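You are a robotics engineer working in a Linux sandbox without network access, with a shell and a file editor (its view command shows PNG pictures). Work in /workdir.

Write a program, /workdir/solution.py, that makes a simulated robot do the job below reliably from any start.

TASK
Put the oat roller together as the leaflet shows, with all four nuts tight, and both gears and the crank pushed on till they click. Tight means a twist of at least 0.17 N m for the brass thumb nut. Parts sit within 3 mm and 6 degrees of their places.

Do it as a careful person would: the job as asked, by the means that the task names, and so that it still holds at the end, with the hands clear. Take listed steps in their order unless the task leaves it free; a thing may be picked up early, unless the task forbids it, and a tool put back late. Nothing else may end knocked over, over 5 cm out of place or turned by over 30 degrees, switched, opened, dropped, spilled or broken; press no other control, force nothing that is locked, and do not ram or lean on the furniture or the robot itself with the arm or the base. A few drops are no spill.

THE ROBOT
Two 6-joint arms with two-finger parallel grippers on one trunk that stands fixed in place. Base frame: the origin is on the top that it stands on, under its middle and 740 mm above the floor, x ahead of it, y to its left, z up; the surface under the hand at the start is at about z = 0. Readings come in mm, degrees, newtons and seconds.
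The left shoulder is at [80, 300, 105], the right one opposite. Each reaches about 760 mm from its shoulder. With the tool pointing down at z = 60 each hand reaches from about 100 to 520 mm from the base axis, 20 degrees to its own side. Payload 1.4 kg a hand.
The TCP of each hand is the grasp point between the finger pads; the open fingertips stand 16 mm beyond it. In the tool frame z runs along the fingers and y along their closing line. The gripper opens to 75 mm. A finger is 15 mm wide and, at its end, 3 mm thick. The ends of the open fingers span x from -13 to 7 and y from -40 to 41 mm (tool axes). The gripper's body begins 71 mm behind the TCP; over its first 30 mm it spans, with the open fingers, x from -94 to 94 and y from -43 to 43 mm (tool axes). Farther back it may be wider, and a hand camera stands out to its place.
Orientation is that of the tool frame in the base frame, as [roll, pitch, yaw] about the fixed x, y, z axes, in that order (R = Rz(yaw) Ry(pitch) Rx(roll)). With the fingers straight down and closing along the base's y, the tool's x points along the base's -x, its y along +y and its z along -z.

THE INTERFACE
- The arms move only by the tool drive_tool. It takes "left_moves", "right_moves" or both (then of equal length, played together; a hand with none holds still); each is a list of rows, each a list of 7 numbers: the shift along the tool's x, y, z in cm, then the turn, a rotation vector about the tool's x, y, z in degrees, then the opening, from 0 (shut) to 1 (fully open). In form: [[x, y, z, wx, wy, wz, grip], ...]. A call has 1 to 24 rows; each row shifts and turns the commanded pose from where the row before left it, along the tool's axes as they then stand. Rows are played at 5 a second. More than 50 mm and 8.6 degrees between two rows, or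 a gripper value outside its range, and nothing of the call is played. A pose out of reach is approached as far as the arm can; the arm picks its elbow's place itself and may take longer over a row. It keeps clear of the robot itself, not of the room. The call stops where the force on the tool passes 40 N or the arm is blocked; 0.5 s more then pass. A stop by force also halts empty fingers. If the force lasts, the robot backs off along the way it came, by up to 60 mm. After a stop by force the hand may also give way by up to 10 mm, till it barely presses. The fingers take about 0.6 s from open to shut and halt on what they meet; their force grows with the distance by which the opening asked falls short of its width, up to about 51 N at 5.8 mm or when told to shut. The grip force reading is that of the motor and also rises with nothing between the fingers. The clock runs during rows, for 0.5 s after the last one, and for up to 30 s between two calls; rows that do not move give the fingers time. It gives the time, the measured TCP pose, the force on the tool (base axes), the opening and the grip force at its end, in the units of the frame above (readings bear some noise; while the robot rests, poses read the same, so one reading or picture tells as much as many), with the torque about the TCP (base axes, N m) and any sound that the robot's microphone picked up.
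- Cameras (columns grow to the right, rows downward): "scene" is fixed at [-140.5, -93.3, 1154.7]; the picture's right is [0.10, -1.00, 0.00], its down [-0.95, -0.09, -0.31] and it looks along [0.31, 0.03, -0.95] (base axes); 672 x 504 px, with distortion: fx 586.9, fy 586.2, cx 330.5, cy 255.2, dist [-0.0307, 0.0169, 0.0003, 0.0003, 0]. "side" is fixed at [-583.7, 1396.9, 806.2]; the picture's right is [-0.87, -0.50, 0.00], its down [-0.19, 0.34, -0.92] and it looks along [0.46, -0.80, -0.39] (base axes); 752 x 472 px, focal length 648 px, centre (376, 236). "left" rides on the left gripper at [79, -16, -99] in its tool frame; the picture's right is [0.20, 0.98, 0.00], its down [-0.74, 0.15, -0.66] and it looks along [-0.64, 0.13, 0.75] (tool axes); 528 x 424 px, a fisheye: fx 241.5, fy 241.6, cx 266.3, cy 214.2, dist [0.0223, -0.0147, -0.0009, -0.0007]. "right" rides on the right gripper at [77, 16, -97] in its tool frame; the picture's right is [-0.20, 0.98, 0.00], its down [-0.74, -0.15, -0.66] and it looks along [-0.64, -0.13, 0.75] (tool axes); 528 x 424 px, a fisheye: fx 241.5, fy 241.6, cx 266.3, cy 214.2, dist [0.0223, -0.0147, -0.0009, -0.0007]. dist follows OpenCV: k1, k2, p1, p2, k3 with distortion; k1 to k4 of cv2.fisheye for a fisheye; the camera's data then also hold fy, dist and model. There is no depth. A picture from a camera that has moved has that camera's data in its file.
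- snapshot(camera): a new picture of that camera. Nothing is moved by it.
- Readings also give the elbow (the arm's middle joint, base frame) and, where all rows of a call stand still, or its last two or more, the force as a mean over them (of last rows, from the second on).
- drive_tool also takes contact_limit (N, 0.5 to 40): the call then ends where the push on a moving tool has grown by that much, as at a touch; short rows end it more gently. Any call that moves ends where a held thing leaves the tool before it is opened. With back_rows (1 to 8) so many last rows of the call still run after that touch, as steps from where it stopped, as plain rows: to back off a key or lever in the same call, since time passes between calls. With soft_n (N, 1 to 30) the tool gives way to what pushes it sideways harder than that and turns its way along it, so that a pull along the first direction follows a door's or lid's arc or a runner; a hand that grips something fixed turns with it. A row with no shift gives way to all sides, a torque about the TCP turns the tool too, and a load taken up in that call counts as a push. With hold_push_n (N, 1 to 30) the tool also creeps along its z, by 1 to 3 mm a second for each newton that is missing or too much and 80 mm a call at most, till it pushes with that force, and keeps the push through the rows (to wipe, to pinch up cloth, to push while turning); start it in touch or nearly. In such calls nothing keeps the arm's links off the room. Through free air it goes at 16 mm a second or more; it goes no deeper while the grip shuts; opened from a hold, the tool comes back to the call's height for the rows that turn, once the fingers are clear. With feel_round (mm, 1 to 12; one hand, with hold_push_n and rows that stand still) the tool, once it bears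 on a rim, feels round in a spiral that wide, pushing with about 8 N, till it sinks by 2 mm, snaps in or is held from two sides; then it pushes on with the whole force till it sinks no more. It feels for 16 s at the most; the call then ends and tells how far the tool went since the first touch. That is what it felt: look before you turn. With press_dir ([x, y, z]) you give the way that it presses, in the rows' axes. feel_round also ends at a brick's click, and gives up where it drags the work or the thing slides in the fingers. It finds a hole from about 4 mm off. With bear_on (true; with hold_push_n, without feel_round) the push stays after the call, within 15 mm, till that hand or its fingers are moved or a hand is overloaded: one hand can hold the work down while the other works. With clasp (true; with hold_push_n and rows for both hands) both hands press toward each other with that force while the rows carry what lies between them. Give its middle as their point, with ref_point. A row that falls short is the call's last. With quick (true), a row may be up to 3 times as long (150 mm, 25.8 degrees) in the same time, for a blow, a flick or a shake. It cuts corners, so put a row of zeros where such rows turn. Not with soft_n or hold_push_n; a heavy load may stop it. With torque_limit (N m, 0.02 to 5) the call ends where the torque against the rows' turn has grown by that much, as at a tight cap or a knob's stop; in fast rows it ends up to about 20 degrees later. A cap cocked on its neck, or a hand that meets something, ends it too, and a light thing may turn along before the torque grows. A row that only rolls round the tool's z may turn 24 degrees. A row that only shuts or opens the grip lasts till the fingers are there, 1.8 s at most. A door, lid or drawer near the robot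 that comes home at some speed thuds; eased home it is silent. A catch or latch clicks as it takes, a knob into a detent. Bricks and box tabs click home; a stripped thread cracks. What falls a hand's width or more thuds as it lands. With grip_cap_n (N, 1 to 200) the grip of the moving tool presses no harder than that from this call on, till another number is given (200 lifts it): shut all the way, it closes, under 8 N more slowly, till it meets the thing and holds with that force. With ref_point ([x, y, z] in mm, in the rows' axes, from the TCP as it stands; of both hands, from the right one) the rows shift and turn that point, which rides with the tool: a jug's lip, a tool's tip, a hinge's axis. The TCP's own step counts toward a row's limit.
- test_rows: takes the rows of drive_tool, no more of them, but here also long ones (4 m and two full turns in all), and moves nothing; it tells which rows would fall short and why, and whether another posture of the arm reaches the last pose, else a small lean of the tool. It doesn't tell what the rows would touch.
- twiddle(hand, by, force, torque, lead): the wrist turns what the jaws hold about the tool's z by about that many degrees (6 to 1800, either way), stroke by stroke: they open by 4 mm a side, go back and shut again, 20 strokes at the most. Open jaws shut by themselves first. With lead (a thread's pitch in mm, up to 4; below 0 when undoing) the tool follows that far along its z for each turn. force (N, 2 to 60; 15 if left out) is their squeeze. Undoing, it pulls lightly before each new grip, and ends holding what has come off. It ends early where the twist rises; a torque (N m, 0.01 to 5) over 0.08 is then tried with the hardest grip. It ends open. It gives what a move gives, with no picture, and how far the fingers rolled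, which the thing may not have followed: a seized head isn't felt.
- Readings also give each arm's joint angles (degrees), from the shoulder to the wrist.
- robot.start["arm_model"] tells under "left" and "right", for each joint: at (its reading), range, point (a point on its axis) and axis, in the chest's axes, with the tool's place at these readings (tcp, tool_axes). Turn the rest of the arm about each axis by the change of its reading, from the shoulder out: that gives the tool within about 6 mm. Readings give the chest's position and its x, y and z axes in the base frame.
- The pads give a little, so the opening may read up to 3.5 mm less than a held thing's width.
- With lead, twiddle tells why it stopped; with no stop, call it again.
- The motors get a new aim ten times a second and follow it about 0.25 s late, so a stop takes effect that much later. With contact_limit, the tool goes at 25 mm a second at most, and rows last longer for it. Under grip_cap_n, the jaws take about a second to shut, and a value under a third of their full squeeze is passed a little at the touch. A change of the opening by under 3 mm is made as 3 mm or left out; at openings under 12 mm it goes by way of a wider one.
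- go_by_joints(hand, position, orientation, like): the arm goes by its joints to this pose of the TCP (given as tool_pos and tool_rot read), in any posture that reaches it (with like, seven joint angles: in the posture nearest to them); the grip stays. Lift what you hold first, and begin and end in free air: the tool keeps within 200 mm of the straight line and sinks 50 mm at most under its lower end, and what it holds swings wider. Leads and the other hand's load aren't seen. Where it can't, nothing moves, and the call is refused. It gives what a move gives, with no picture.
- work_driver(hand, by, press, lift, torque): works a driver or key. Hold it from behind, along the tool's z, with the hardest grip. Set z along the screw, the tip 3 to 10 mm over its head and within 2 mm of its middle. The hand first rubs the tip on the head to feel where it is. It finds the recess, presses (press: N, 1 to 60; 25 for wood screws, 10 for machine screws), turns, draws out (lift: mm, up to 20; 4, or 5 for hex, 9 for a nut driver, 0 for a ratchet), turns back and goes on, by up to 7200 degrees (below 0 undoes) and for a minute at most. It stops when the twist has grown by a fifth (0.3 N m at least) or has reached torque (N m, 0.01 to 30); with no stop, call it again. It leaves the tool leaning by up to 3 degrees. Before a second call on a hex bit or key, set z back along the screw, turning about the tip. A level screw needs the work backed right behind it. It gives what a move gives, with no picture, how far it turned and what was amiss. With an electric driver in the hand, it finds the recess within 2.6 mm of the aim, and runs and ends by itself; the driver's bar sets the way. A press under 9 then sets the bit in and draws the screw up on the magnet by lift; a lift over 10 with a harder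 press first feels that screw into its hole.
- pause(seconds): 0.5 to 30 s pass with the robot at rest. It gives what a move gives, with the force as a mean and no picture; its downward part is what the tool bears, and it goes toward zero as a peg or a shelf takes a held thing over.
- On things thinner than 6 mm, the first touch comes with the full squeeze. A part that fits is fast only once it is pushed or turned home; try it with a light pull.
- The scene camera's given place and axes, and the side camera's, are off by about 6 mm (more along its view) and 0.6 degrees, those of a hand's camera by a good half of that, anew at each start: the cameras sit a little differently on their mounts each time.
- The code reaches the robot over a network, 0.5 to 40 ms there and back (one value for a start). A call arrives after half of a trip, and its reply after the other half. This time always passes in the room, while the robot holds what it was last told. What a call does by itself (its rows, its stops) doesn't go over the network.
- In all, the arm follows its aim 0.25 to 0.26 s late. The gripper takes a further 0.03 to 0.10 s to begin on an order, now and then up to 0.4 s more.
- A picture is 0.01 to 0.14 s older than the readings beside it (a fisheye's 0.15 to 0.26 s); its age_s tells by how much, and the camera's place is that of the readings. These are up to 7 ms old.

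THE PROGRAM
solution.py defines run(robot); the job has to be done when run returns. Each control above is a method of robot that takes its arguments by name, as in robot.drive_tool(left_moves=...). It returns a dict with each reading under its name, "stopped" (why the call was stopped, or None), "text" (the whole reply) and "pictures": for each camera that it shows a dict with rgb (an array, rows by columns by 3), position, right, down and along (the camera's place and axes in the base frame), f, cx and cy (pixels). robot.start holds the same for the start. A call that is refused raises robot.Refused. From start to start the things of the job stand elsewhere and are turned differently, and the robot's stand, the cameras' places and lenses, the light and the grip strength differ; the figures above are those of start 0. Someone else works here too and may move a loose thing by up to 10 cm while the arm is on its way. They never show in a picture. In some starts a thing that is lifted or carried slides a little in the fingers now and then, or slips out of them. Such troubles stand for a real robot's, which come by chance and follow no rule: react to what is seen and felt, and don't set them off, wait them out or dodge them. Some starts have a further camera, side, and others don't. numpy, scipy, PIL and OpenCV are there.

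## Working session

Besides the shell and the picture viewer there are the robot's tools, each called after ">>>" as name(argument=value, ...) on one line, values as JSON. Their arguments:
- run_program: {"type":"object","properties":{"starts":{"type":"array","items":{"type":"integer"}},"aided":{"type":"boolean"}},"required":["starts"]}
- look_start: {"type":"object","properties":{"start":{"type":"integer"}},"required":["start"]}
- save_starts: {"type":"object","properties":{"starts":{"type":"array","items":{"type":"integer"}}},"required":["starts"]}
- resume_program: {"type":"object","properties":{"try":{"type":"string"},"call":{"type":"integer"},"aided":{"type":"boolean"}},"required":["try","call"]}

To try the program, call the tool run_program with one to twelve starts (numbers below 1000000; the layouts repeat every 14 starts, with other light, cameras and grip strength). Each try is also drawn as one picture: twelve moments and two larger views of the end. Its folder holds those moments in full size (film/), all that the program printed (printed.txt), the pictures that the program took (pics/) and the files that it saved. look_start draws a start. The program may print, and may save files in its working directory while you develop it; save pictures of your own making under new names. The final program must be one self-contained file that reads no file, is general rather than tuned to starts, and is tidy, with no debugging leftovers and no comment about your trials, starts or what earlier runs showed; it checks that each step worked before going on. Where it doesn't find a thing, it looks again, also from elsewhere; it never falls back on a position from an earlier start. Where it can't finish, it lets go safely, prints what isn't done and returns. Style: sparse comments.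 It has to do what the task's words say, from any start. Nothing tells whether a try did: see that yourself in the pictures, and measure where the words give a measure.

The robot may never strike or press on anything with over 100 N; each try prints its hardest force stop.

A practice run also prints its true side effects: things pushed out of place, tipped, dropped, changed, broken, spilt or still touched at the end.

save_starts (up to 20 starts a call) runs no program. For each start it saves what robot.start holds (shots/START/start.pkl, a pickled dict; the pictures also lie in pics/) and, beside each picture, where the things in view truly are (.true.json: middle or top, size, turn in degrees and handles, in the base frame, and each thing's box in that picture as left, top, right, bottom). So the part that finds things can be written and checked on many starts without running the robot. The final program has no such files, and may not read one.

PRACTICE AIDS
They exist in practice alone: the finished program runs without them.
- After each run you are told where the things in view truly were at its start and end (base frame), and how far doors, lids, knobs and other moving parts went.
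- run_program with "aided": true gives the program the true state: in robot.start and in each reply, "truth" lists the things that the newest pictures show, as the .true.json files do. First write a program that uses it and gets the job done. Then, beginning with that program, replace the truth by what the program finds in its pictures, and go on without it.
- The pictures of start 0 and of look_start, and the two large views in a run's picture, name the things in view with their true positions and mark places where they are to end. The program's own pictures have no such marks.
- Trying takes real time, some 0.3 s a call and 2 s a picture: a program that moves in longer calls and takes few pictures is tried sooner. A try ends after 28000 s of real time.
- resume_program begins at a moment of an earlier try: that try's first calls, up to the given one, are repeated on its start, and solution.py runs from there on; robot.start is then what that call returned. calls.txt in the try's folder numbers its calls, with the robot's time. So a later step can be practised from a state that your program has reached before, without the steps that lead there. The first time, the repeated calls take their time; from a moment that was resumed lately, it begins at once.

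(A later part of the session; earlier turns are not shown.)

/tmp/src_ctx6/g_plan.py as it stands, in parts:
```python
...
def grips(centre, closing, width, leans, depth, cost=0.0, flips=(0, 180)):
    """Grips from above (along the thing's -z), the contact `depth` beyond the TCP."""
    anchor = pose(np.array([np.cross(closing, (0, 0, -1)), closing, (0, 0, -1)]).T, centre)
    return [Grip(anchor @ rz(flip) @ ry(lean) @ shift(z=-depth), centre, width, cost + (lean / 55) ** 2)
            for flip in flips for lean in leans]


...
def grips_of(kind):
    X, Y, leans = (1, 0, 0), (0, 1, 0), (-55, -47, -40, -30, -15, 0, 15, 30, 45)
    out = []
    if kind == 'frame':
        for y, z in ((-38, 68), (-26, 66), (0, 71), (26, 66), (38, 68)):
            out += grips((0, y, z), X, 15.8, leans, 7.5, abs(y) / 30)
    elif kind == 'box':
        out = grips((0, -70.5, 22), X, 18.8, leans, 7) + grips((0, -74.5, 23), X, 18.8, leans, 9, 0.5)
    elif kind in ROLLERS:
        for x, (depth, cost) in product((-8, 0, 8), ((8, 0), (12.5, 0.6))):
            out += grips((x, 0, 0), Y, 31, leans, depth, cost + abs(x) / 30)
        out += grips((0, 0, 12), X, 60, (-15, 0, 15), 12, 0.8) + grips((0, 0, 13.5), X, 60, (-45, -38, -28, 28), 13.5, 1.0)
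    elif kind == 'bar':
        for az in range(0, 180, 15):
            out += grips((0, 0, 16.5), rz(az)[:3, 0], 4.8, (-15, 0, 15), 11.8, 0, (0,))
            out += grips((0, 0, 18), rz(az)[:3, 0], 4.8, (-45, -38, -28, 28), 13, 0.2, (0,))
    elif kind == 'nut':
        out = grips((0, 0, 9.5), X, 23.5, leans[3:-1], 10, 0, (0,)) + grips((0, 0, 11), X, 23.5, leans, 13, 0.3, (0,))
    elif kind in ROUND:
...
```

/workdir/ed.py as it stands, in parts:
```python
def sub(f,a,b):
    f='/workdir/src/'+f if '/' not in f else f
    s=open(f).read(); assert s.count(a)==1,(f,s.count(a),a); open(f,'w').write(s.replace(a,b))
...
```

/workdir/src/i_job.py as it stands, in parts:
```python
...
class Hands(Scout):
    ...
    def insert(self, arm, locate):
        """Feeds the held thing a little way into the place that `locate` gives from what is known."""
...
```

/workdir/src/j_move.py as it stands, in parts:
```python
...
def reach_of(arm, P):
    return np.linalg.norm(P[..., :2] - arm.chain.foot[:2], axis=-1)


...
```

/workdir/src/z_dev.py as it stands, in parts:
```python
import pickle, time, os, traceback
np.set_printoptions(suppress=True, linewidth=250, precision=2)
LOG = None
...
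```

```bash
            return False
        zone = ways[0].zone

        def distance(thing):
            balls = placed(thing.pose, thing.shape.balls)
            return (cdist(balls[:, :3], zone[:, :3]) - balls[:, 3:] - zone[:, 3]).min()

        blocker = min(others, key=distance)
        log('MAKE WAY', blocker.kind, distance(blocker), [t.kind for t in busy])  #D
        self.put_aside(blocker, zone[zone[:, 2] - zone[:, 3] < 2 * blocker.middle[2] + 10][:, [0, 1, 3]], busy)
        return True

    def lay_hold(self, thing, busy=()):
        """Ways to pick a thing up, once others are out of the way and it has been drawn within reach."""
        busy, failed = (*busy, thing), 0
        for _ in range(12):
            ways = self.pick_ways(thing)
            if ways:
                return ways
            if not self.make_way(lambda skip: self.pick_ways(thing, skip), busy):
                ways = self.draw_ways(thing)
                if ways:
                    failed += not self.draw(thing, ways[failed // 2 % len(ways)], min(5 + 2.5 * failed, 10))
                elif not self.make_way(lambda skip: self.draw_ways(thing, skip), busy):
                    break
        raise Trouble('the %s cannot be reached' % thing.kind)

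    def draw_ways(self, thing, skip=()):
        """For each spot of a far thing, the best way to draw it nearer with a fingertip."""
        arm = min(self.arms, key=lambda a: reach_of(a, thing.middle))
        room, balls = Room(arm, (thing, *skip), alone=True), placed(thing.pose, thing.shape.balls)
        space, radial = floor_map(room.points), unit((thing.middle - arm.chain.foot) * [1, 1, 0])
        skin, wanted = apply(thing.pose, thing.shape.skin[0][::3]), np.clip(reach_of(arm, thing.middle) - 615, 35, 70)
        found = {}
        for angle, length in product((0, 15, -15, 30, -30, 45, -45), (wanted, 30)):
            outward = apply(rz(angle), radial)
            steps = np.outer(np.linspace(0, -length, 5), outward)
            gaps = space(skin + steps[:, None]).min(1)
            if gaps[1:].min() < min(gaps[0], 8):
                continue
            for k, spot in enumerate(finger_spots(thing, outward)):
                own = k / 2 + (angle / 30) ** 2 + (wanted - length) / 25 + 10 / min(gaps[-1] + 3, 30)
                if k in found and found[k].cost < own + 1:
                    continue
                G = touches(spot, UP, radial, (-12, 0, 12), range(34, 76, 3), 13)
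                G = G[apply(G, hand_shape(13, arm.chain.sign).hull)[..., 2].min(-1) > 3]
                paths = np.stack([moved(G, 2.5 * UP), moved(G, 16 * UP), moved(G, 2.5 * UP + steps[-1])], 1)
                for way in Choices(room, [Grip(np.eye(4), spot, 0, own)], paths[None], (0,)).some(1) if len(G) else []:
                    way.step, way.swept = steps[-1], np.vstack([balls + [*step, 0] for step in steps])
                    found[k] = min(way, found.get(k, way), key=lambda w: w.cost)
        return by_cost(found.values())

    def draw(self, thing, way, force):
        """Draws a thing along the table with a fingertip; True if it followed."""
        arm, G = way.arm, moved(way.path[0], -2.5 * UP)
        point, start, offset = apply(inv(G), way.grip.centre), thing.middle, moved(G, -thing.middle)
        log('DRAW', thing.kind, np.round(thing.middle), round(reach_of(arm, thing.middle)), np.round(G[:3, :3].T, 2).tolist(), way.grip.centre - start, way.step, round(way.cost, 1), force)  #D
        self.go(arm, arm.joints_for(moved(G, 28 * UP + 40 * unit(way.step)))[0], 13)
        self.world.loosen(thing, spread((0, 0, thing.kind not in ROUND), (1, 1, 0)), flat_axes(thing))
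        self.sight(arm, thing)
        arm.line(moved(offset, thing.middle + 16 * UP + 12 * unit(way.step)))
        self.sight(arm, thing)
        G, start, push = moved(offset, thing.middle), thing.middle, (point, -force * UP)
        arm.line(moved(G, 5 * UP), 5)
        log('over', apply(arm.pose, point) - apply(G, point), arm.force, arm.q, arm.stopped)  #D
        arm.line(G, 3, trust=0, push=push)
        log('pressed', apply(arm.pose, point) - apply(G, point), arm.force, arm.stopped)  #D
        arm.line(moved(G, way.step), 8, trust=0, push=push)
        log('drawn', apply(arm.pose, point) - apply(G, point), arm.force, arm.stopped)  #D
        arm.line(moved(G, way.step + 25 * UP), 8, trust=0)
        view, T = View(arm.picture()), thing.pose
        for share in (0.9, 0.5, 0):
            self.world.put_on_table(thing, moved(T, share * way.step), 8, 10)
            arm.look(view)
            if (thing.match or 0) > 0.45:
                log('after', thing.middle - start, thing.match)  #D
                return np.linalg.norm(thing.middle - start) > 12
        self.refind(thing)
        return np.linalg.norm(thing.middle - start) > 12
E
cat > src/k_haul.py <<'E'


# ---------------------------------------------------------------- bringing the base to where it can be worked on

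SWING = 170.0
XS, YS, YAWS = np.arange(-40, 810, 10.0), np.arange(-760, 770, 10.0), np.arange(0, 360, 6.0)
RELAY_COST = 1.5


def spin(v, angle):
    c, s = np.cos(angle), np.sin(angle)
    return np.stack([c * v[..., 0] - s * v[..., 1], s * v[..., 0] + c * v[..., 1]], -1)


def trail(stud, step, pieces=4):
    """How the base (x, y, yaw in radians, from where it stood) swings behind a stud that is drawn along a step."""
    states, yaw = [], np.zeros(stud.shape[:-1])
    for k in range(pieces):
        lever = unit(spin(stud, yaw))
        yaw = yaw + (lever[..., 0] * step[..., 1] - lever[..., 1] * step[..., 0]) / pieces / SWING
        states.append(np.concatenate([stud + step * (k + 1) / pieces - spin(stud, yaw), yaw[..., None]], -1))
    return np.stack(states, -2)


STROKES = np.array([(stud, length * spin(unit(stud), np.radians(angle))) for stud in STUDS
                    for angle in range(-100, 101, 25) for length in (45, 80, 120)])
TRAILS = trail(STROKES[:, 0], STROKES[:, 1])


def flat_pose(state):
    return moved(rz(np.degrees(state[..., 2])), state * [1, 1, 0])


def flat_state(T):
    return np.r_[T[:2, 3], np.radians(yaw_of(T))]


def onward(state, move):
    return np.concatenate([state[..., :2] + spin(move, state[..., 2]), state[..., 2:] + move[..., 2:]], -1)


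def cell(state):
    return (np.round(np.degrees(state[..., 2]) / 6).astype(int) % len(YAWS),
            *(np.clip(np.round((state[..., k] - ticks[0]) / 10).astype(int), 0, len(ticks) - 1) for k, ticks in enumerate((XS, YS))))


def contacts(outlines, margin):
    """For each yaw and place of the base, one bit for each outline that it comes near."""
    ring = margin * spin(np.array([1.0, 0]), np.arange(8) * np.pi / 4)
    plate = (np.array(list(product((-85, 85), (-72, 72))))[:, None] + ring).reshape(-1, 2)
    bits = np.zeros((len(YAWS), len(XS), len(YS)), np.int32)
    for k, outline in enumerate(outlines):
        outline = outline[ConvexHull(outline[:, :2]).vertices, :2] - (XS[0], YS[0])
        for layer, yaw in zip(bits, np.radians(YAWS)):
            P = np.round(1.6 * (outline[:, None] + spin(plate, yaw)).reshape(-1, 2)[:, ::-1]).astype(np.int32)
            layer |= cv2.fillConvexPoly(np.zeros_like(layer), cv2.convexHull(P), 1 << k, shift=4)
    return bits


def outline(thing):
    return apply(thing.pose, thing.shape.hull)


class Hauler(Mover):
    def roller_tables(self, arm, kind):
        """The cost of taking a roller from the cradle to its seat, as the first and as the second, by the base's distance and turn."""
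        grips, place = grips_of(kind), SEATS[kind][0]
        others = [t for t in self.loose() + [self.base] if t.kind not in ROLLERS]
        ways = pick_choices(Room(arm, others, alone=True), kind, self.world.of(kind)[0].pose, grips).some(len(grips))
        bases = np.array([shift(*arm.chain.foot[:2]) @ shift(r) for r in range(180, 661, 20)])[:, None] @ rz(np.arange(0, 360, 10.0))
        mate = ROLLERS[kind == ROLLERS[0]]
        kit = [apply(seat.goal, shape_of('frame').skin[0]) for seat in SEATS['frame']] + [shape_of('base').skin[0]]
        kit, beside = np.vstack([P[P[:, 2] > 75][::2] for P in kit]), apply(SEATS[mate][0].goal, shape_of(mate).skin[0])
        tables = np.full((2, *bases.shape[:2]), 9.0)
        for way in ways:
            hand = hand_shape(round(way.grip.opening(2)), arm.chain.sign)
            for G in (place.goals(kind) @ way.grip.tool)[len(way.grip.tool) % 2::2]:
                if G[2, 2] < -0.2 and hand.depth(apply(inv(G), kit)).min() > 1.5:
                    cost = way.cost + 0.6 * G[2, 1] ** 2 + strain(arm, bases[..., None, :, :] @ place.paths(G)[[0, 3, 4]]).max(-1)
                    for table in tables[:1 + (hand.depth(apply(inv(G), beside)).min() > 1.5)]:
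                        np.minimum(table, cost, out=table)
        return tables + 10 * (tables == 9) + 0.3 * maximum_filter(tables, (1, 3, 3), mode=('nearest', 'nearest', 'wrap'))

    def awkwardness(self):
        """For each yaw and place of the base, what it would cost to put the kit together there."""
        yaw, P = np.radians(YAWS)[:, None, None], np.dstack(np.meshgrid(XS, YS, indexing='ij'))
        gears, rollers, cost = [], [], np.zeros((len(YAWS), len(XS), len(YS)))
        for arm in self.arms:
            d, r = P - arm.chain.foot[:2], reach_of(arm, P)
            turned = np.degrees(yaw - np.arctan2(d[..., 1], d[..., 0])) % 360
            gears.append((beyond(r, 345, 445) / 18) ** 2 + (beyond(turned, 125, 235) / 12) ** 2)
            at = np.clip(np.round((r - 180) / 20).astype(int), 0, 24), np.round(turned / 10).astype(int) % 36
            rollers.append([table[at] for kind in ROLLERS for table in self.roller_tables(arm, kind)])
        fluted, fluted_last, black, black_last = np.min(rollers, 0)
        cost += np.min(gears, 0) + 0.6 * np.minimum(fluted + black_last, black + fluted_last)
        tall = floor_map(apply(self.world.of('leaflet')[0].pose, shape_of('leaflet').skin[0]))
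        for ahead, room in ((0, 175), (150, 110), (220, 110)):
            cost += np.minimum((beyond(tall(P + spin(np.array([ahead, 0]), yaw)), room, np.inf) / 20) ** 2, 9)
        for thing in self.loose():
            cost += 0.6 * np.all([(reach_of(arm, thing.middle) > 640) | (reach_of(arm, P) > 520) for arm in self.arms], 0)
            arm = min(self.arms, key=lambda a: reach_of(a, thing.middle))
            if reach_of(arm, thing.middle) > 560 or thing.kind in ROLLERS:
                lane = floor_map(np.linspace(arm.chain.foot, thing.middle, 200))
                cost += np.minimum((beyond(lane(P), 150, np.inf) / 40) ** 2, 3) * (reach_of(arm, thing.middle) > 480)
        for corner in product((-85, 85), (-72, 72)):
            cost[((P + spin(np.array(corner), yaw)) @ self.table[:, :2].T + self.table[:, 2]).max(-1) > 25] = np.inf
        return cost

    def base_route(self, awkward, stuck, barred):
        """The cheapest strokes for the base, the states that it passes, and the things that must make way."""
        free = [t for t in self.loose() if t.kind not in ROLLERS and t not in stuck and min(reach_of(a, t.middle) for a in self.arms) < 640]
        fixed = [outline(t) for t in self.world.known if t not in free and t is not self.base]
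        fixed += [*np.split(FOOT_PLATES, 2), np.array(list(product((-100, 45), (-45, 45))))]
        blocked = (contacts(fixed, 8) > 0) | (awkward == np.inf)
        touched, crowded = (contacts(list(map(outline, free)), margin) for margin in (6, 26))
        finish = awkward + 1.5 * (contacts(fixed, 26) > 0)
        hope = np.where(blocked, np.inf, finish).astype(np.float32)
        for _, (axis, step) in product(range(36), enumerate((0.13, 0.07, 0.07))):
            np.minimum(hope, np.minimum(np.roll(hope, 1, axis), np.roll(hope, -1, axis)) + np.float32(step), out=hope)
        start = flat_state(self.base.pose)
        states, cost, bits, strokes = start[None], np.zeros(1), np.zeros(1, np.int32), np.zeros((1, 0), int)
        best = np.inf, [], 0
        for depth in range(12):
            last = bits | crowded[cell(states)] * bool(depth)
            total = cost + RELAY_COST * np.bitwise_count(last) + np.minimum(finish[cell(states)], 1e4)
            if total.min() < best[0]:
                best = total.min(), strokes[total.argmin()], last[total.argmin()]
            passed = onward(states[:, None, None], TRAILS)
            ends = [states[:, None, :2] + spin(v, states[:, None, 2]) for v in (STROKES[:, 0], STROKES.sum(1))]
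            effort = np.min([sum((beyond(reach_of(arm, end), 230, 520) / 70) ** 2 for end in ends) for arm in self.arms], 0)
            allowed = (effort < 5) & ~blocked[cell(passed)].any(-1)
            if not depth:
                allowed[0, barred] = False
            i, k = np.nonzero(allowed)
            states, cost, strokes = passed[i, k, -1], cost[i] + 1 + effort[i, k], np.c_[strokes[i], k]
            bits = bits[i] | np.bitwise_or.reduce(touched[cell(passed[i, k])], -1)
            order = np.argsort(cost + RELAY_COST * np.bitwise_count(bits) + hope[cell(states)])
            order = order[np.sort(np.unique(np.ravel_multi_index([c[order] // 2 for c in cell(states)], hope.shape), return_index=True)[1])][:2500]
            states, cost, bits, strokes = states[order], cost[order], bits[order], strokes[order]
            if not len(order) or cost.min() + hope.min() > best[0]:
                break
        passed = [start]
        for k in best[1]:
            passed += list(onward(passed[-1], TRAILS[k]))
        log('ROUTE', round(best[0], 1), list(best[1]), 'from', start * [1, 1, 57.3], 'to', passed[-1] * [1, 1, 57.3], round(finish[cell(passed[-1])], 1), round(hope.min(), 1), [t.kind for k, t in enumerate(free) if best[2] >> k & 1])  #D
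        return list(best[1]), passed, [t for k, t in enumerate(free) if best[2] >> k & 1]

    def reserve(self, states):
        end = flat_pose(states[-1])
        self.reserved = [(*apply(flat_pose(state), (x, y, 0))[:2], 52) for state in states for x, y in product((-52, 0, 52), (-38, 38))]
        self.reserved += [(*apply(end, (x, 0, 0))[:2], r) for x, r in ((0, 135), (130, 55), (190, 55))]

    def haul_ways(self, stroke):
        base, (stud, step) = self.base, STROKES[stroke]
        grips = [g for g in grips_of('base') if np.allclose(g.centre[:2], stud)]
        force, ways = base.pose[:3, :3] @ np.r_[3.5 * unit(step), 10], []
        for arm in self.arms:
            ends = []
            for T in (base.pose, base.pose @ flat_pose(TRAILS[stroke, -1])):
                room, G = Room(arm, (base,), [(base.shape, T)], True), T @ np.array([g.tool for g in grips])[:, None]
                ends.append(Choices(room, grips, pick_paths(G), (6, 4), wrench(room, G, force)))
            ways += cheapest(*ends)
        return by_cost(ways)

    def haul(self, stroke, way):
        """Takes most of the base's weight at one stud and draws it along the table."""
        base, arm, (stud, step) = self.base, way.arm, STROKES[stroke]
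        self.grasp(base, way)
        arm.fingers(0)
        if not 1.5 < arm.opening < 8:
            raise Trouble('the grip on a stud failed')
        B, point, tool = base.pose, apply(inv(arm.hold.tool), arm.hold.centre), inv(base.pose) @ arm.pose
        start = apply(arm.pose, point)
        for lift in range(16, 32, 3):
            push = point, B[:3, :3] @ np.r_[5 * unit(step), lift]
            arm.line(moved(B @ tool, 4 * UP), 3, trust=0, push=push)
            log('lift', lift, arm.opening, apply(arm.pose, point) - start, arm.force, arm.torque, round(gap(arm.pose, B @ tool)[1], 1))  #D
            if apply(arm.pose, point)[2] > start[2] + 8 or abs(arm.force[2]) > 25 or arm.stopped:
                break
        way_points = moved(B @ flat_pose(TRAILS[stroke]) @ tool, 4 * UP)
        arm.follow(arm.joints_for(way_points)[0], 7, trust=0, push=push)
        log('hauled', arm.opening, apply(arm.pose, point) - apply(way_points[-1], point), arm.force, arm.torque, round(gap(arm.pose, way_points[-1])[1], 1), arm.stopped)  #D
        T = B @ flat_pose(trail(stud, ((apply(arm.pose, point) - start) @ B[:3, :3])[:2])[-1])
        self.world.put(base, T, None, spread((0.05, 0.05, 2 + np.linalg.norm(step) / 20), (2, 2, 0.1)), shift(*stud))
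        arm.line(T @ tool, 3, trust=0)
        arm.fingers(arm.hold.opening(way.spare))
        arm.resync()
        arm.line(arm.pose @ shift(z=-42), 8)
        self.sight(arm, base)
        log('after', flat_state(T) * [1, 1, 57.3], flat_state(base.pose) * [1, 1, 57.3], base.match, 'planned', flat_state(B @ flat_pose(TRAILS[stroke, -1])) * [1, 1, 57.3], 'stud', stud, 'step', step)  #D

    def bring_base(self):
        awkward, stuck, barred, hauls = self.awkwardness(), [], [], 0
        for _ in range(36):
            in_the_way = []
            try:
                self.review()
                strokes, states, in_the_way = self.base_route(awkward, stuck, barred)
                if not strokes or hauls > 13:
                    break
                self.reserve(states)
                if in_the_way:
                    in_the_way.sort(key=lambda t: np.linalg.norm(t.middle - self.base.middle))
                    self.put_aside(in_the_way[0])
                    continue
                barred.append(strokes[0])
                for way in self.haul_ways(strokes[0])[:1]:
                    self.haul(strokes[0], way)
                    barred, hauls = [], hauls + 1
            except Trouble as trouble:
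                stuck += [t for t in in_the_way[:1] if not t.lost]
                self.recover(trouble)
        self.reserve([flat_state(self.base.pose)])

    def recover(self, trouble):
        """Frees the hands after a step went wrong."""
        log('TROUBLE', repr(trouble), traceback.format_exc() if not isinstance(trouble, Trouble) else '')  #D
        if self.tried:
            self.tried.cost, self.tried = self.tried.cost + 0.8, None
        for arm in self.arms:
            arm.resync()
            if arm.held:
                self.put_back(arm)
            elif arm.pose[2, 3] < 230:
                if arm.grip < arm.opening - 1:
                    arm.fingers(arm.opening + 10)
                for T in (arm.pose @ shift(z=-30), moved(arm.pose, 25 * UP)):
                    if arm.joints_for(T)[1] > 0:
                        arm.line(T, 8, trust=0)
                        break

    def put_back(self, arm):
        thing, place = arm.held, arm.place
        if place and place.left(thing.pose) < place.entry + 8 and gap(place.at(place.left(thing.pose)), thing.pose)[0] < 12:
            arm.line(place.at(place.entry + 16 - place.left(thing.pose), arm.pose), 4, trust=0)
        self.check_hold(arm, 2)
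        grip, room = Grip(inv(thing.rel), arm.hold.centre, arm.hold.width, 0), Room(arm, alone=True, slack=2.5)
        if thing.kind in ROLLERS or place_choices(room, thing.kind, Place(thing.stood), [grip]).some(1):
            return self.set_down(arm, thing.stood)
        found = self.best_stop(thing, thing.stood, [SimpleNamespace(arm=arm, grip=grip, cost=0)])
        if not found:
            raise Trouble('there is no room for the %s' % thing.kind)
        self.set_down(arm, found[1])
E
cat > src/l_job.py <<'E'


# ---------------------------------------------------------------- the job

CARRIERS = {'fluted roller': 'frame', 'black roller': 'frame', 'white gear': 'black roller', 'brass gear': 'fluted roller',
            'crank': 'fluted roller', 'hopper': 'bar', 'lid': 'hopper'}
CLICKING = ('white gear', 'brass gear', 'crank')
RING = rz(np.arange(0, 360, 60.0))[:, :3, 0]
PRESS_SPOTS = {'frame': [(0, -30, 82), (0, 0, 82), (0, 30, 82)], 'bar': [(0, -26, 9.8), (0, 26, 9.8)],
               'white gear': 9 * RING + (0, 0, 12), 'brass gear': 10 * RING + (0, 0, 12), 'crank': [(17, 0, 0), (17, 0, -5)]}
NUT_TRAVEL = 1960


class Job(Hauler):
    def anchor(self, kind):
        """The kit's frame as it is given by the parts that a kind of part sits on."""
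        carriers = self.world.of(CARRIERS.get(kind))
        if not carriers:
            return self.base.pose
        own = [(-40, 0, 0), (40, 0, 0)] if len(carriers) == 1 else [(0, 0, 0)]
        due, found = (np.vstack([apply(T, own) for T in poses]) for poses in zip(*[(t.seat.goal, t.rel) for t in carriers]))
        angle = np.angle(complex(*(found[1] - found[0])[:2]) / complex(*(due[1] - due[0])[:2]), True)
        return self.base.pose @ shift(*found.mean(0)) @ rz(angle) @ shift(*-due.mean(0))

    def fetch(self, kind, seats):
        """Gets a part into a hand that can put it in one of the seats: (arm, seat)."""
        relays = 0
        for _ in range(10):
            self.review()
            things, places = self.loose(kind), [seat.on(self.anchor(kind)) for seat in seats]
            direct = self.carry_ways(things, places)
            takers = self.place_ways(things[0], places)
            log('FETCH', kind, [round(w.cost, 1) for w in direct[:3]], [round(w.cost, 1) for w in takers[:3]])  #D
            if kind in ROLLERS and not direct:
                if not self.make_way(lambda skip: self.carry_ways(things, places, skip), things):
                    if not self.make_way(lambda skip: self.place_ways(things[0], places, skip), things):
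                        break
            elif not takers and not direct:
                if not self.make_way(lambda skip: self.place_ways(things[0], places, skip), ()):
                    break
            else:
                thing = direct[0].thing if direct else min(things, key=lambda t: np.linalg.norm(t.middle - self.base.middle))
                if not direct or (takers and not relays and kind not in ROLLERS and direct[0].cost > takers[0].cost + 3.5):
                    givers, relays = self.lay_hold(thing), relays + 1
                    if not direct and self.carry_ways([thing], places) or self.relay(thing, givers, takers):
                        continue
                    if not direct:
                        self.put_aside(thing, [(*thing.middle[:2], 60)])
                        continue
                self.pick(direct[0].thing, direct[0])
                return direct[0].arm, seats[direct[0].place]
        raise Trouble('the %s cannot be brought to its place' % kind)

    def mount(self, kind):
        taken = [t.seat.goal[:3, 3] for t in self.world.of(kind) if t.seat]
        arm, seat = self.fetch(kind, [s for s in SEATS[kind] if not any(np.allclose(s.goal[:3, 3], p) for p in taken)])
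        thing = arm.held
        turn, spare = self.insert(arm, lambda: seat.on(self.anchor(kind)))
        place = seat.on(self.anchor(kind))
        if kind in ('frame', 'box'):
            self.slide(arm, place, turn, 4)
            arm.line(moved(place.at(2), place.lean) @ turn @ inv(thing.rel), 3, trust=0)
        arm.clicked = False
        if kind in CLICKING:
            self.slide(arm, place, turn, 3)
            if place.push and not arm.clicked:
                self.push(arm, place.goal @ turn @ inv(thing.rel), thing.rel[:3, 3], place.out, (6, 12, 18, 24, 30))
        elif not self.slide(arm, place, turn, place.short, place.lean) and place.left(thing.pose) > place.short + 6:
            raise Trouble('the %s sticks on its way in' % kind)
        thing.seat, thing.clicked = copy(seat), arm.clicked
        thing.seat.goal = seat.goal @ turn
        self.let_go(arm, arm.hold.opening(spare), self.base)
        return thing, arm

    def misfit(self, thing, arm=None):
        """Looks how a part sits: how far it is from home along its way in, across it, and by what angle; None if it does not show."""
        seat, about = thing.seat, shift(*thing.shape.middle)
        self.world.loosen(self.base, spread((0, 0, 0.3), (0.5, 0.5, 0)))
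        for _ in range(2):
            arm = arm or self.vantage(thing.middle, 170)
            if thing.kind == 'crank':
                self.find_swing(arm, thing)
            else:
                self.world.loosen(thing, spread((0, 1, 1) if thing.kind in ROLLERS else (1, 1, thing.kind not in ROUND), 1.2), about)
                arm.look()
            self.world.widen(arm, arm.view, thing, [spread((0, k, k) if thing.kind in ROLLERS else (k, k, 0), k) for k in (2.5, 6)], about)
            if (thing.match or 0) > 0.38:
                place, axis = seat.on(self.anchor(thing.kind)), int(np.abs(seat.out @ seat.goal[:3, :3]).argmax())
                left, axis = place.left(thing.pose), 0 if thing.kind in ROLLERS else axis
                tilt = np.degrees(np.arccos(min(place.goal[:3, axis] @ thing.pose[:3, axis], 1)))
                aside, angle = gap(place.at(left), thing.pose)
                log('MISFIT', thing.kind, round(thing.match, 2), np.round([left, aside, tilt, angle], 1), self.off(thing, place, np.eye(4)))  #D
                return left, aside, tilt if thing.kind in ROUND + ROLLERS + CLICKING else angle
            log('MISFIT', thing.kind, thing.match)  #D
            arm = None
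        return None

    def find_swing(self, arm, crank):
        """Finds at what angle the crank hangs on its shaft."""
        view, rel, trials = View(arm.picture()), crank.rel, []
        hanging = shift(*rel[:3, 3])
        for T in (rel, hanging, blend(rel, hanging, 0.5), rel):
            saved, P = self.world.keep(), self.world.P.copy()
            T = max(trials, key=lambda trial: trial[0])[1] if len(trials) == 3 else T
            self.world.put(crank, T, self.base, spread((8, 1.5, 1.5), (2, 0.5, 0.5)))
            arm.look(view)
            trials.append((crank.match or 0, T))
            if len(trials) < 4:
                self.world.P = P
                self.world.correct(saved, np.zeros(len(P)))

    def finish(self, thing, arm):
        """Checks that a part is home, and presses or screws it home or takes it up again if it is not."""
        kind, seat = thing.kind, thing.seat
        for tries in range(4):
            misfit = self.misfit(thing, arm)
            if misfit is None:
                if self.has_fallen(thing):
                    break
                misfit = 0, 0, 0
            left, aside, angle = misfit
            if kind == 'nut' and aside < 4:
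                if thing.clicked and left < 2.2:
                    return
                arm = self.screw(thing, arm)
            elif left < 2 and aside < 2.8 and angle < 5 and (thing.clicked or kind not in CLICKING or tries > 1):
                return
            elif kind in PRESS_SPOTS and aside < 5:
                spots = np.array(PRESS_SPOTS[kind], float)
                heights = apply(thing.rel, spots) @ seat.out
                forces = (8, 16, 24, 32, 40, 48) if kind in CLICKING else (5, 10 + 5 * tries)
                arm = self.press(thing, seat.on(self.anchor(kind)), spots[heights > heights.max() - 1.2], forces, 14 * (kind in ROUND))
                thing.clicked |= arm.clicked
                self.world.put(thing, moved(thing.rel, -left / 2 * seat.out), self.base, spread(0.5, 0.5 + abs(left) / 2 * np.abs(seat.out @ thing.rel[:3, :3])))
            else:
                self.world.hand_over(thing, None)
                thing.seat = None
                break
        raise Trouble('the %s does not sit right' % kind)

    def has_fallen(self, thing):
        """Whether a part that does not show in its seat lies on the table instead."""
        rel, spot = thing.rel, self.base.middle[:2]
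        if self.find([thing], [self.shoot(self.scene)], (spot - 260, spot + 260), 0.8):
            thing.seat = None
            return True
        self.world.put(thing, rel, self.base, spread(1, 1))
        return False

    def sweep(self, arm, nut):
        """The longest clear arc of tool poses round a nut, in the tightening direction, with its worth."""
        room, found = Room(arm, (nut,), alone=True), [(-9, None)]
        axis = shift(*nut.pose[:2, 3], self.base.pose[2, 3] + BAR_TOP + 12.5)
        for lean in (-45, -35, -25, -15, 0):
            G = axis @ rz(-np.arange(0, 360, 10.0)) @ DOWN @ ry(lean) @ shift(z=-10)
            Q, margin = arm.joints_for(G, False)
            clear = [m > 5 and room.crowding(T[None], 34) < 1 for T, m in zip(G, margin)]
            for i in np.flatnonzero(clear):
                arc = [i]
                for k in np.arange(i + 1, i + 19) % 36:
                    if not clear[k] or np.abs(Q[k] - Q[arc[-1]]).max() > 22:
                        break
                    arc.append(k)
                arc = arc[:len(arc) - 1 + len(arc) % 2]
                found.append((len(arc) + min(margin[arc].min(), 20) / 20 + lean / 100, G[arc]))
        return max(found, key=lambda f: f[0])

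    def run_down(self, arm, nut, arc):
        """Spins a nut with quick, light strokes to just short of its seat."""
        aims = list(arm.chain.forward(arm.joints_for(arc[::2])[0]))
        for _ in range(50):
            count = min(len(aims), int((NUT_TRAVEL - nut.turned) / 20) + 1)
            if count < 3:
                break
            here = int(np.argmin([gap(arm.aim, A)[1] for A in aims]))
            back = [arm.aim] + aims[here::-1][1:] + aims[:1]
            done = arm.play(back + aims[:count], [34] * len(back) + [20] * count, quick=True)
            nut.turned += 20 * (count - 1 if done else np.argmin([gap(arm.aim, A)[1] for A in aims]))
            log('stroke', nut.turned, arm.stopped, round(self.twist(arm, nut), 2), arm.opening, arm.squeeze, arm.force)  #D
        arm.resync()

    def twist(self, arm, nut):
        return arm.torque[2] + np.cross(arm.pose[:3, 3] - nut.pose[:3, 3], arm.force)[2] / 1000

    def tighten(self, arm, nut, arc):
        """Turns a nut on with the hardest grip until it resists well beyond the twist asked for."""
        Q = arm.joints_for(arc)[0]
        for _ in range(2500 // (10 * len(arc))):
            here = int(np.abs(Q - arm.q).sum(1).argmin())
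            arm.fingers(34)
            arm.follow(Q[here::-1], trust=0, rest=1, quick=True)
            arm.fingers(0)
            if not 19 < arm.opening < 26:
                raise Trouble('the grip on a nut failed')
            arm.follow(Q[1:], trust=0, rest=0, torque_limit=0.22)
            log('tighten', arm.stopped, self.twist(arm, nut), arm.opening, arm.force, int(np.abs(Q - arm.q).sum(1).argmin()))  #D
            if arm.stopped or self.twist(arm, nut) > 0.18:
                T = arm.pose
                for extra in (4, 9, 14):
                    arm.line(shift(*nut.pose[:3, 3]) @ rz(-extra) @ shift(*-nut.pose[:3, 3]) @ T, trust=0, rest=0)
                    log('  more', extra, self.twist(arm, nut), arm.opening, arm.force)  #D
                    if self.twist(arm, nut) > 0.35:
                        return True
        return False

    def screw(self, nut, near):
        self.world.pin(nut, nut.seat.at(nut.seat.left(nut.rel)), nut.seat.play)
        _, arc, arm = max(((*self.sweep(a, nut), a) for a in self.arms), key=lambda f: f[0] + 2 * (f[2] is near))
        if arc is None or len(arc) < 5:
            raise Trouble('a nut cannot be turned')
        log('ARC', arm.side, len(arc), arc[0][:3, 2])  #D
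        start = int(np.argmin([gap(arm.pose, G)[1] for G in arc[::2]])) * 2
        self.go(arm, arm.joints_for(arc[start] @ shift(z=-30))[0], 34)
        arm.look()
        arc = moved(arc, apply(self.base.pose, nut.seat.goal[:3, 3]) + 12.5 * UP - apply(arc[0], (0, 0, 10)))
        arm.line(arc[start])
        arm.settle(arc[start], (0, 0, 10), within=0.6)
        self.run_down(arm, nut, arc)
        self.world.put(nut, nut.seat.at(0.5), self.base, spread((0.2, 0.2, 0.01), (0.2, 0.2, 2)))
        nut.clicked = self.tighten(arm, nut, arc)
        arm.resync()
        arm.fingers(34)
        arm.line(arm.pose @ shift(z=-36))
        return arm

    def roller_order(self):
        others = [t for t in self.loose() if t.kind not in ROLLERS]

        def cost(order):
            (a, b), places = (self.world.of(kind) for kind in order), [SEATS[kind][0].on(self.anchor(kind)) for kind in order]
            ways = self.carry_ways(a, places[:1], others), self.carry_ways(b, places[1:], others + a, [(a[0].shape, places[0].goal)])
            log('ORDER', order, [w and round(w[0].cost, 1) for w in ways])  #D
            return sum(found[0].cost if found else 50 for found in ways)

        return min((ROLLERS, ROLLERS[::-1]), key=cost)

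    def fit(self, kind):
        """Fits one more part of a kind."""
        thing, arm = next(((t, None) for t in self.world.of(kind) if t.seat and not t.done), None) or self.mount(kind)
        self.finish(thing, arm)
        if kind != 'crank':
            self.world.pin(thing, inv(self.base.pose) @ self.anchor(kind) @ thing.seat.goal, thing.seat.play)
        thing.done, self.tried = True, None
        show_truth(self, kind)  #D

    def persist(self, step, *arguments):
        for tries_left in range(5, -1, -1):
            try:
                return step(*arguments)
            except (Trouble, self.robot.Refused) as trouble:
                if not tries_left:
                    raise
                for _ in range(3):
                    with suppress(Trouble):
                        self.recover(trouble)
                        break

    def assemble(self):
        self.persist(self.survey)
        self.persist(self.bring_base)
        for kinds in (('frame', 'box'), None, ('bar', 'nut', *CLICKING, 'hopper', 'lid')):
            for kind in kinds or self.roller_order():
                for _ in range(COUNT[kind]):
                    self.persist(self.fit, kind)
E
python3 - <<'E'
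import sys; sys.path.insert(0,'/workdir')
from ed import *
sub('a_geom.py','''from functools import cached_property, lru_cache
from itertools import islice, product
''','''from contextlib import suppress
from copy import copy
from functools import cached_property, lru_cache
from itertools import islice, product
from types import SimpleNamespace
''')
sub('a_geom.py','from scipy.spatial import Con','from scipy.ndimage import maximum_filter\nfrom scipy.spatial import Con')
sub('h_marm.py','self.robot, self.clicked, self.hold = robot, False, None','self.robot, self.clicked, self.hold, self.place = robot, False, None, None')
sub('e_world.py','self.stood, self.seat, self.turned, self.done = None, None, 0.0, False','self.stood, self.seat, self.turned, self.clicked, self.done = None, None, 0.0, False, False')
sub('i_job.py','''        thing = arm.held
        for _ in range(3):
            grip = Grip''','''        thing, arm.place = arm.held, place
        for _ in range(3):
            grip = Grip''')
between('z_dev.py','def aided_start',None,'''import glob, json


def scene_log(job, shot):
    log('  scene', ' '.join('%s%s' % (t.kind[:3], '--' if t.match is None else '%.0f' % (100 * t.match)) for t in job.world.known if t.kind != 'leaflet'))
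    r = Counter.last
    if r.get('truth') and job.table is not None:
        errs = []
        for k, T in true_world(r['truth']):
            if k != 'cradle' and T[2, 3] < 26 and not any(gap(t.pose, T)[0] < 14 for t in job.world.of(k)):
                if np.abs(apply(inv(job.base.pose), T[:3, 3])[:2]).max() > 90: errs.append('%s %s' % (k, np.round(T[:2, 3])))
        if errs: log('  TRUTH differs', errs)


Chart.tried = lambda *a: None


def show_truth(job, *names):
    r = job.robot.snapshot(camera='scene')
    if not r.get('truth'): return
    B = [T for k, T in true_world(r['truth']) if k == 'base']
    if not B: return log('TRUTH no base')
    B = inv(B[0])
    log('TRUTH base', inv(B)[:2, 3], round(yaw_of(inv(B))), *['%s%s%d' % (KIND[t['name']][:3], np.round(apply(B, t['centre']), 1), wrap(t['yaw'] + yaw_of(B))) for t in r['truth'] if KIND.get(t['name']) in names and np.abs(apply(B, t['centre'])[:2]).max() < 130])
''')
E
cat > mock.py <<'E'
# kinematic stand-in for the robot: no pictures, perfect tracking; for debugging the planner
exec(open('dev.py').read())
import os
exec(open('plot.py').read())
LAY=pickle.load(open('layouts.pkl','rb'))
class Mock:
    class Refused(Exception): pass
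    def __init__(s,st):
        s.start=st; s.T={k:T_of(st,k) for k in('left','right')}; s.g={k:75. for k in s.T}; s.job=None; s.rows=0; s.width=0
    def reply(s):
        r={'text':'heard: snap','stopped':None,'pictures':{}}
        for k,T in s.T.items():
            r.update({k+'_tool_pos':T[:3,3].copy(),k+'_tool_rot':Rotation.from_matrix(T[:3,:3]).as_euler('xyz',degrees=True),k+'_opening':s.g[k],k+'_finger_force':0,k+'_force':[0,0,0],k+'_wrist_torque':[0,0,0.4]})
        return r
    def drive_tool(s,**kw):
        for k in s.T:
            for r in kw.get(k+'_moves',[]):
                m=3 if kw.get('quick') else 1; assert np.linalg.norm(r[:3])<=5*m and np.linalg.norm(r[3:6])<=8.6*m
                s.T[k]=nudge(s.T[k],np.r_[np.radians(r[3:6]),np.array(r[:3])*10]); s.g[k]=r[6]*75; s.rows+=1
                if r[6]==0: s.g[k]=s.width
        return s.reply()
def fake_look(self,view=None):
    Counter.pics+=1; self.view=None
    for t in self.world.things:
        t.match=0.9
        if t.kind=='bar' and t.seat and t.parent is not self: t.rel=t.seat.goal
Arm.look=fake_look; Arm.picture=lambda s:None; Arm.note=lambda *a:None
View=lambda p:None
STIFFNESS=STIFFNESS*1e4
_grasp=Hands.grasp
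def grasp(self,thing,way):
    self.robot.robot.width=way.grip.width; return _grasp(self,thing,way)
Hands.grasp=grasp
_screw=Job.screw
def screw(self,*a):
    self.robot.robot.width=23; return _screw(self,*a)
Job.screw=screw
def review(self):
    Counter.pics+=1
    for t in self.world.things: t.lost=False
Scout.review=review
QUIET=('settle','closed','in hand','bite','down','slide','push','on','tighten','  more','MISFIT','stroke','lift','hauled','after','over','pressed','drawn')
def log(*a):
    if a[0] not in QUIET: print('%d %.1f'%(Counter.n,time.time()-T0),*a,flush=True)
def show_truth(*a): pass
def mock_job(i,seed=0):
    robot=Counter(Mock(start(i))); job=Job(robot); rng=np.random.default_rng(seed); L=list(LAY[i])
    if sum(k=='nut' for k,T in L)<4: L.append(('nut',shift(150,230)))
    for k,T in L:
        t=[t for t in job.world.of(k) if t.lost][0]; job.world.put_on_table(t,T,2,2)
    if seed:
        for a in job.arms: a.error[a.ZERO]=rng.normal(size=6)*[1,1,1,3,3,3]; a.error[a.STAND]=rng.normal(size=6)*spread((0.8,0.8,0.01),(8,8,4))
    def survey():
        for arm in job.arms: arm.follow([np.r_[arm.q[0], PARKED[:4], arm.q[5]], np.r_[-45, PARKED]], 42)
        corners = [apply(t.pose, t.shape.hull) for t in job.world.things] + [FOOT_PLATES, [(-48, 0, 0)]]
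        job.table = ConvexHull(np.vstack(corners)[:, :2]).equations
    job.survey=survey
    return job
if __name__=='__main__':
    i=int(sys.argv[1]); job=mock_job(i,int(sys.argv[2]) if len(sys.argv)>2 else 0); B=job.base.pose
    _bb=job.bring_base
    def bb():
        _bb(); cv2.imwrite('/tmp/mock/%d.png'%i,draw_layout([(t.kind,t.pose) for t in job.world.things],str(i),[B]))
    job.bring_base=bb
    try: job.assemble(); print('DONE',end=' ')
    except Trouble as e: print('FAILED',e,end=' ')
    print('pics',Counter.pics,'rows',job.robot.robot.rows,'calls',Counter.n,'cpu',round(time.time()-T0))
E
mkdir -p /tmp/mock; export OMP_NUM_THREADS=1 OPENBLAS_NUM_THREADS=1; timeout 560 python3 mock.py 4 2>&1 | cut -c1-200 | tail -90
```

```text
2 7.4 ROUTE 5.0 [np.int64(61), np.int64(2), np.int64(89)] from [ 277.   -183.    179.01] to [ 237.04 -106.84   95.89] 2.0 1.8 []
2 8.4 PICK base left [ 277. -183.    0.] tool z [ 0.24 -0.44 -0.87] x [-0.42  0.76 -0.5 ] centre [ 39. -42. 100.] cost 0.3 1.32 6
16 9.3 ROUTE 4.0 [np.int64(2), np.int64(89)] from [ 273.07 -113.62  160.82] to [ 237.05 -106.84   95.89] 2.0 1.8 []
16 9.5 PICK base right [ 273. -114.    0.] tool z [ 0.2   0.17 -0.97] x [-0.73 -0.63 -0.26] centre [-39. -42. 100.] cost 0.07 1.69 6
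31 10.7 ROUTE 3.0 [np.int64(89)] from [ 304.5  -189.43  121.29] to [ 237.05 -106.84   95.89] 2.0 1.8 []
31 10.9 PICK base left [ 304. -189.    0.] tool z [ 0.26 -0.43 -0.87] x [-0.45  0.74 -0.5 ] centre [ 39.  42. 100.] cost 0.3 1.28 6
46 11.6 ROUTE 2.0 [] from [ 237.05 -106.85   95.89] to [ 237.05 -106.85   95.89] 2.0 1.8 []
46 12.1 FETCH frame [np.float64(2.3)] [np.float64(1.0), np.float64(1.1), np.float64(1.1)]
46 12.1 PICK frame right [ 105. -101.    0.] tool z [-0.08  0.49 -0.87] x [ 0.14 -0.86 -0.5 ] centre [ 0. 26. 66.] cost 1.16 2.25 6
52 12.3 CARRY frame 0.6 tool z [ 0.5   0.05 -0.87]
61 12.9 FETCH frame [np.float64(4.9)] [np.float64(1.1), np.float64(1.1), np.float64(1.2)]
61 14.0 RELAY frame [475. 261.  41.] 8 9 [392. 114.]
61 14.0 PICK frame left [468. 260.   0.] tool z [ 0.02 -0.26 -0.97] x [ 0.08 -0.96  0.26] centre [ 0.  0. 71.] cost 0.07 1.54 6
67 14.2 CARRY frame 0.5 tool z [ 0.21  0.15 -0.97]
73 14.8 FETCH frame [np.float64(1.9), np.float64(4.3)] [np.float64(1.1), np.float64(1.1), np.float64(1.2)]
73 14.8 PICK frame right [392. 114.   0.] tool z [ 0.53  0.37 -0.77] x [-0.63 -0.44 -0.64] centre [ 0.  0. 71.] cost 0.53 1.89 6
80 15.0 CARRY frame 0.6 tool z [ 0.64  0.06 -0.77]
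89 15.7 FETCH box [] [np.float64(1.9), np.float64(2.6)]
89 16.9 DRAW box [464. -86.  20.] 457 [[-0.67, -0.19, -0.72], [-0.27, 0.96, -0.0], [0.69, 0.2, -0.69]] [67.04 31.45 18.4 ] [-30.93 -16.38  -0.  ] 0.7 5.0
95 18.6 DRAW box [ 436. -101.   20.] 426 [[-0.68, -0.36, -0.64], [-0.47, 0.88, -0.0], [0.57, 0.3, -0.77]] [67.04 31.45 18.4 ] [-30.93 -16.38  -0.  ] 0.5 5.0
101 19.6 DRAW box [ 408. -116.   20.] 394 [[-0.45, -0.71, -0.54], [-0.78, 0.6, -0.14], [0.43, 0.36, -0.83]] [27.97 33.37 18.4 ] [-18.6  -29.65  -0.  ] 2.0 5.0
107 19.9 TROUBLE Trouble('the box cannot be reached') 
108 20.1 FETCH box [] [np.float64(1.9), np.float64(2.6)]
108 20.3 TROUBLE Trouble('the box cannot be reached') 
109 20.5 FETCH box [] [np.float64(1.9), np.float64(2.6)]
109 20.7 TROUBLE Trouble('the box cannot be reached') 
110 20.9 FETCH box [] [np.float64(1.9), np.float64(2.6)]
110 21.1 TROUBLE Trouble('the box cannot be reached') 
111 21.3 FETCH box [] [np.float64(1.9), np.float64(2.6)]
111 21.6 TROUBLE Trouble('the box cannot be reached') 
112 21.7 FETCH box [] [np.float64(1.9), np.float64(2.6)]
FAILED the box cannot be reached pics 48 rows 867 calls 112 cpu 22
```

```bash
cd /workdir; python3 - <<'E'
import sys; sys.path.insert(0,'/workdir')
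from ed import *
sub('g_plan.py','''leans, 9, 0.5)
''','''leans, 9, 0.5)
        for a in (-1, 1):
            out += grips((a * 26.8, 0, 35.5), X, 4.4, leans, 11.5, 0.6) + grips((0, a * 56.2, 36.5), Y, 4.4, leans, 12, 1.0)
''')
sub('j_move.py','''        found = {}
        for angle, length in product((0, 15, -15, 30, -30, 45, -45), (wanted, 30)):''','''        found = {}
        for angle, length in product((0, 15, -15, 30, -30, 45, -45), (wanted, 30) if reach_of(arm, thing.middle) > 560 else ()):''')
sub('z_dev.py','precision=2)',"precision=2, legacy='1.25')")
E
sed -i "s/precision=2)/precision=2,legacy='1.25')/" dev.py
cat > mall.sh <<'E'
export OMP_NUM_THREADS=1 OPENBLAS_NUM_THREADS=1
S=$1; shift
echo $@ | tr ' ' '\n' | xargs -P2 -I{} sh -c "timeout 900 python3 mock.py {} $S > /tmp/mock/{}.txt 2>&1"
for i in $@; do echo "$i: hauls $(grep -c 'PICK base' /tmp/mock/$i.txt) relays $(grep -c RELAY /tmp/mock/$i.txt) draws $(grep -c DRAW /tmp/mock/$i.txt) troubles $(grep -c TROUBLE /tmp/mock/$i.txt) $(tail -1 /tmp/mock/$i.txt | cut -c1-150)"; done
E
sh mall.sh 0 4 7; cut -c1-170 /tmp/mock/4.txt | grep -v 'PICK\|CARRY' | tail -50
```

```text
4: hauls 3 relays 4 draws 0 troubles 0 DONE pics 160 rows 3693 calls 395 cpu 108
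7: hauls 4 relays 2 draws 0 troubles 5 FAILED the box cannot be brought to its place pics 49 rows 805 calls 113 cpu 31
2 12.8 ROUTE 5.0 [61, 2, 89] from [ 277.   -183.    179.01] to [ 237.04 -106.84   95.89] 2.0 1.8 []
16 15.8 ROUTE 4.0 [2, 89] from [ 273.07 -113.62  160.82] to [ 237.05 -106.84   95.89] 2.0 1.8 []
31 17.7 ROUTE 3.0 [89] from [ 304.5  -189.43  121.29] to [ 237.05 -106.84   95.89] 2.0 1.8 []
46 19.1 ROUTE 2.0 [] from [ 237.05 -106.85   95.89] to [ 237.05 -106.85   95.89] 2.0 1.8 []
46 20.1 FETCH frame [2.3] [1.0, 1.1, 1.1]
61 21.7 FETCH frame [4.9] [1.1, 1.1, 1.2]
61 23.6 RELAY frame [475. 261.  41.] 8 9 [392. 114.]
73 25.1 FETCH frame [1.9, 4.3] [1.1, 1.1, 1.2]
89 26.7 FETCH box [] [1.9, 2.6]
89 27.6 RELAY box [464. -86.  20.] 9 2 [ 19. 124.]
100 29.5 FETCH box [2.9] [1.9, 2.6]
115 33.9 ORDER ('fluted roller', 'black roller') [1.0, 2.3]
115 37.8 ORDER ('black roller', 'fluted roller') [1.1, []]
115 38.7 FETCH fluted roller [1.0] [0.4, 0.6, 0.6]
128 46.1 FETCH black roller [2.3] [1.6, 1.7, 1.7]
142 51.7 FETCH bar [2.0, 2.0, 2.1] [0.9, 0.9, 1.0]
155 54.2 FETCH bar [2.3, 2.4] [1.0, 1.1, 1.1]
167 63.6 FETCH nut [1.5, 1.5, 1.6] [0.8, 0.8, 0.8]
180 65.2 ARC right 19 [-0.  0. -1.]
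201 70.8 FETCH nut [1.7, 1.8, 1.8] [0.8, 0.9, 1.0]
214 71.6 ARC right 19 [-0.  0. -1.]
236 75.0 FETCH nut [1.8, 1.8, 1.8] [0.8, 0.9, 1.0]
248 76.1 ARC right 19 [-0.  0. -1.]
269 77.9 FETCH nut [1.8, 2.0] [1.0, 1.0, 1.2]
282 79.0 ARC right 19 [-0.  0. -1.]
304 79.7 FETCH white gear [] [2.8, 2.9, 3.6]
304 86.8 RELAY white gear [ 368. -297.    6.] 8 6 [100.  48.]
316 88.9 FETCH white gear [3.5] [2.8, 2.9, 3.6]
330 90.2 FETCH brass gear [] [2.3, 2.5, 3.0]
330 98.6 RELAY brass gear [ 249. -666.    6.] 8 5 [364.  72.]
342 100.0 FETCH brass gear [3.2] [2.3, 2.5, 3.0]
357 103.6 FETCH crank [3.0] [2.1, 2.3, 2.4]
371 104.8 FETCH hopper [2.1] [0.7, 0.8, 0.9]
383 107.0 FETCH lid [1.9] [0.8, 0.8, 0.8]
DONE pics 160 rows 3693 calls 395 cpu 108
```

```bash
cd /workdir; sh mall.sh 0 0 1 2 3 5 6 8 9 10 11 12 13; cut -c1-170 /tmp/mock/7.txt | grep -v 'PICK\|CARRY' | tail -30
```

```text
0: hauls 2 relays 2 draws 0 troubles 5 FAILED no clear way for the right arm pics 41 rows 615 calls 83 cpu 52
1: hauls 2 relays 3 draws 1 troubles 7 FAILED the nut cannot be reached pics 112 rows 2463 calls 272 cpu 83
2: hauls 2 relays 4 draws 0 troubles 0 DONE pics 150 rows 3155 calls 353 cpu 93
3: hauls 2 relays 2 draws 0 troubles 2 DONE pics 138 rows 2939 calls 328 cpu 84
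5: hauls 0 relays 2 draws 0 troubles 2 DONE pics 136 rows 3069 calls 326 cpu 89
6: hauls 4 relays 4 draws 0 troubles 5 FAILED the box cannot be brought to its place pics 61 rows 1026 calls 139 cpu 39
8: hauls 4 relays 3 draws 7 troubles 1 DONE pics 181 rows 3616 calls 422 cpu 111
9: hauls 2 relays 3 draws 0 troubles 5 FAILED the box cannot be brought to its place pics 47 rows 740 calls 98 cpu 21
10: hauls 4 relays 4 draws 5 troubles 0 DONE pics 181 rows 3826 calls 431 cpu 130
11: hauls 2 relays 5 draws 4 troubles 1 DONE pics 170 rows 3597 calls 401 cpu 87
12: hauls 4 relays 2 draws 0 troubles 5 FAILED the box cannot be brought to its place pics 49 rows 807 calls 113 cpu 22
13: hauls 3 relays 2 draws 0 troubles 5 FAILED the box cannot be brought to its place pics 45 rows 769 calls 103 cpu 19
2 8.4 ROUTE 11.8 [38, 47, 104, 80] from [ 703. -115.   42.] to [346.92 -25.42 128.44] 2.7 2.5 ['hopper', 'nut']
2 9.4 RELAY hopper [ 424. -101.   38.] 15 0 [ 436. -456.]
12 11.3 ROUTE 10.3 [38, 47, 104, 80] from [ 703. -115.   42.] to [346.92 -25.42 128.44] 2.7 2.5 ['nut']
12 16.1 RELAY nut [323. -55.  10.] 16 0 [52. 96.]
23 18.6 ROUTE 8.8 [38, 47, 104, 80] from [ 703. -115.   42.] to [346.92 -25.42 128.44] 2.7 2.5 []
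37 22.0 ROUTE 5.8 [47, 104, 80] from [596.5  -67.78  28.69] to [346.93 -25.41 128.44] 2.7 2.5 []
51 23.5 ROUTE 4.7 [104, 80] from [ 496.78 -105.53   54.1 ] to [346.93 -25.41 128.44] 2.7 2.5 []
65 24.6 ROUTE 3.7 [80] from [407.14 -81.18  88.91] to [346.94 -25.41 128.43] 2.7 2.5 []
80 25.3 ROUTE 2.7 [] from [346.94 -25.41 128.43] to [346.94 -25.41 128.43] 2.7 2.5 []
80 25.9 FETCH frame [1.5, 1.6] [0.7, 0.7, 0.9]
95 27.1 FETCH frame [1.6] [0.7, 0.9, 1.0]
109 28.5 FETCH box [] []
109 28.6 TROUBLE Trouble('the box cannot be brought to its place') 
110 28.9 FETCH box [] []
110 29.0 TROUBLE Trouble('the box cannot be brought to its place') 
111 29.3 FETCH box [] []
111 29.4 TROUBLE Trouble('the box cannot be brought to its place') 
112 29.7 FETCH box [] []
112 29.9 TROUBLE Trouble('the box cannot be brought to its place') 
113 30.1 FETCH box [] []
113 30.3 TROUBLE Trouble('the box cannot be brought to its place') 
113 30.5 FETCH box [] []
FAILED the box cannot be brought to its place pics 49 rows 805 calls 113 cpu 31
```

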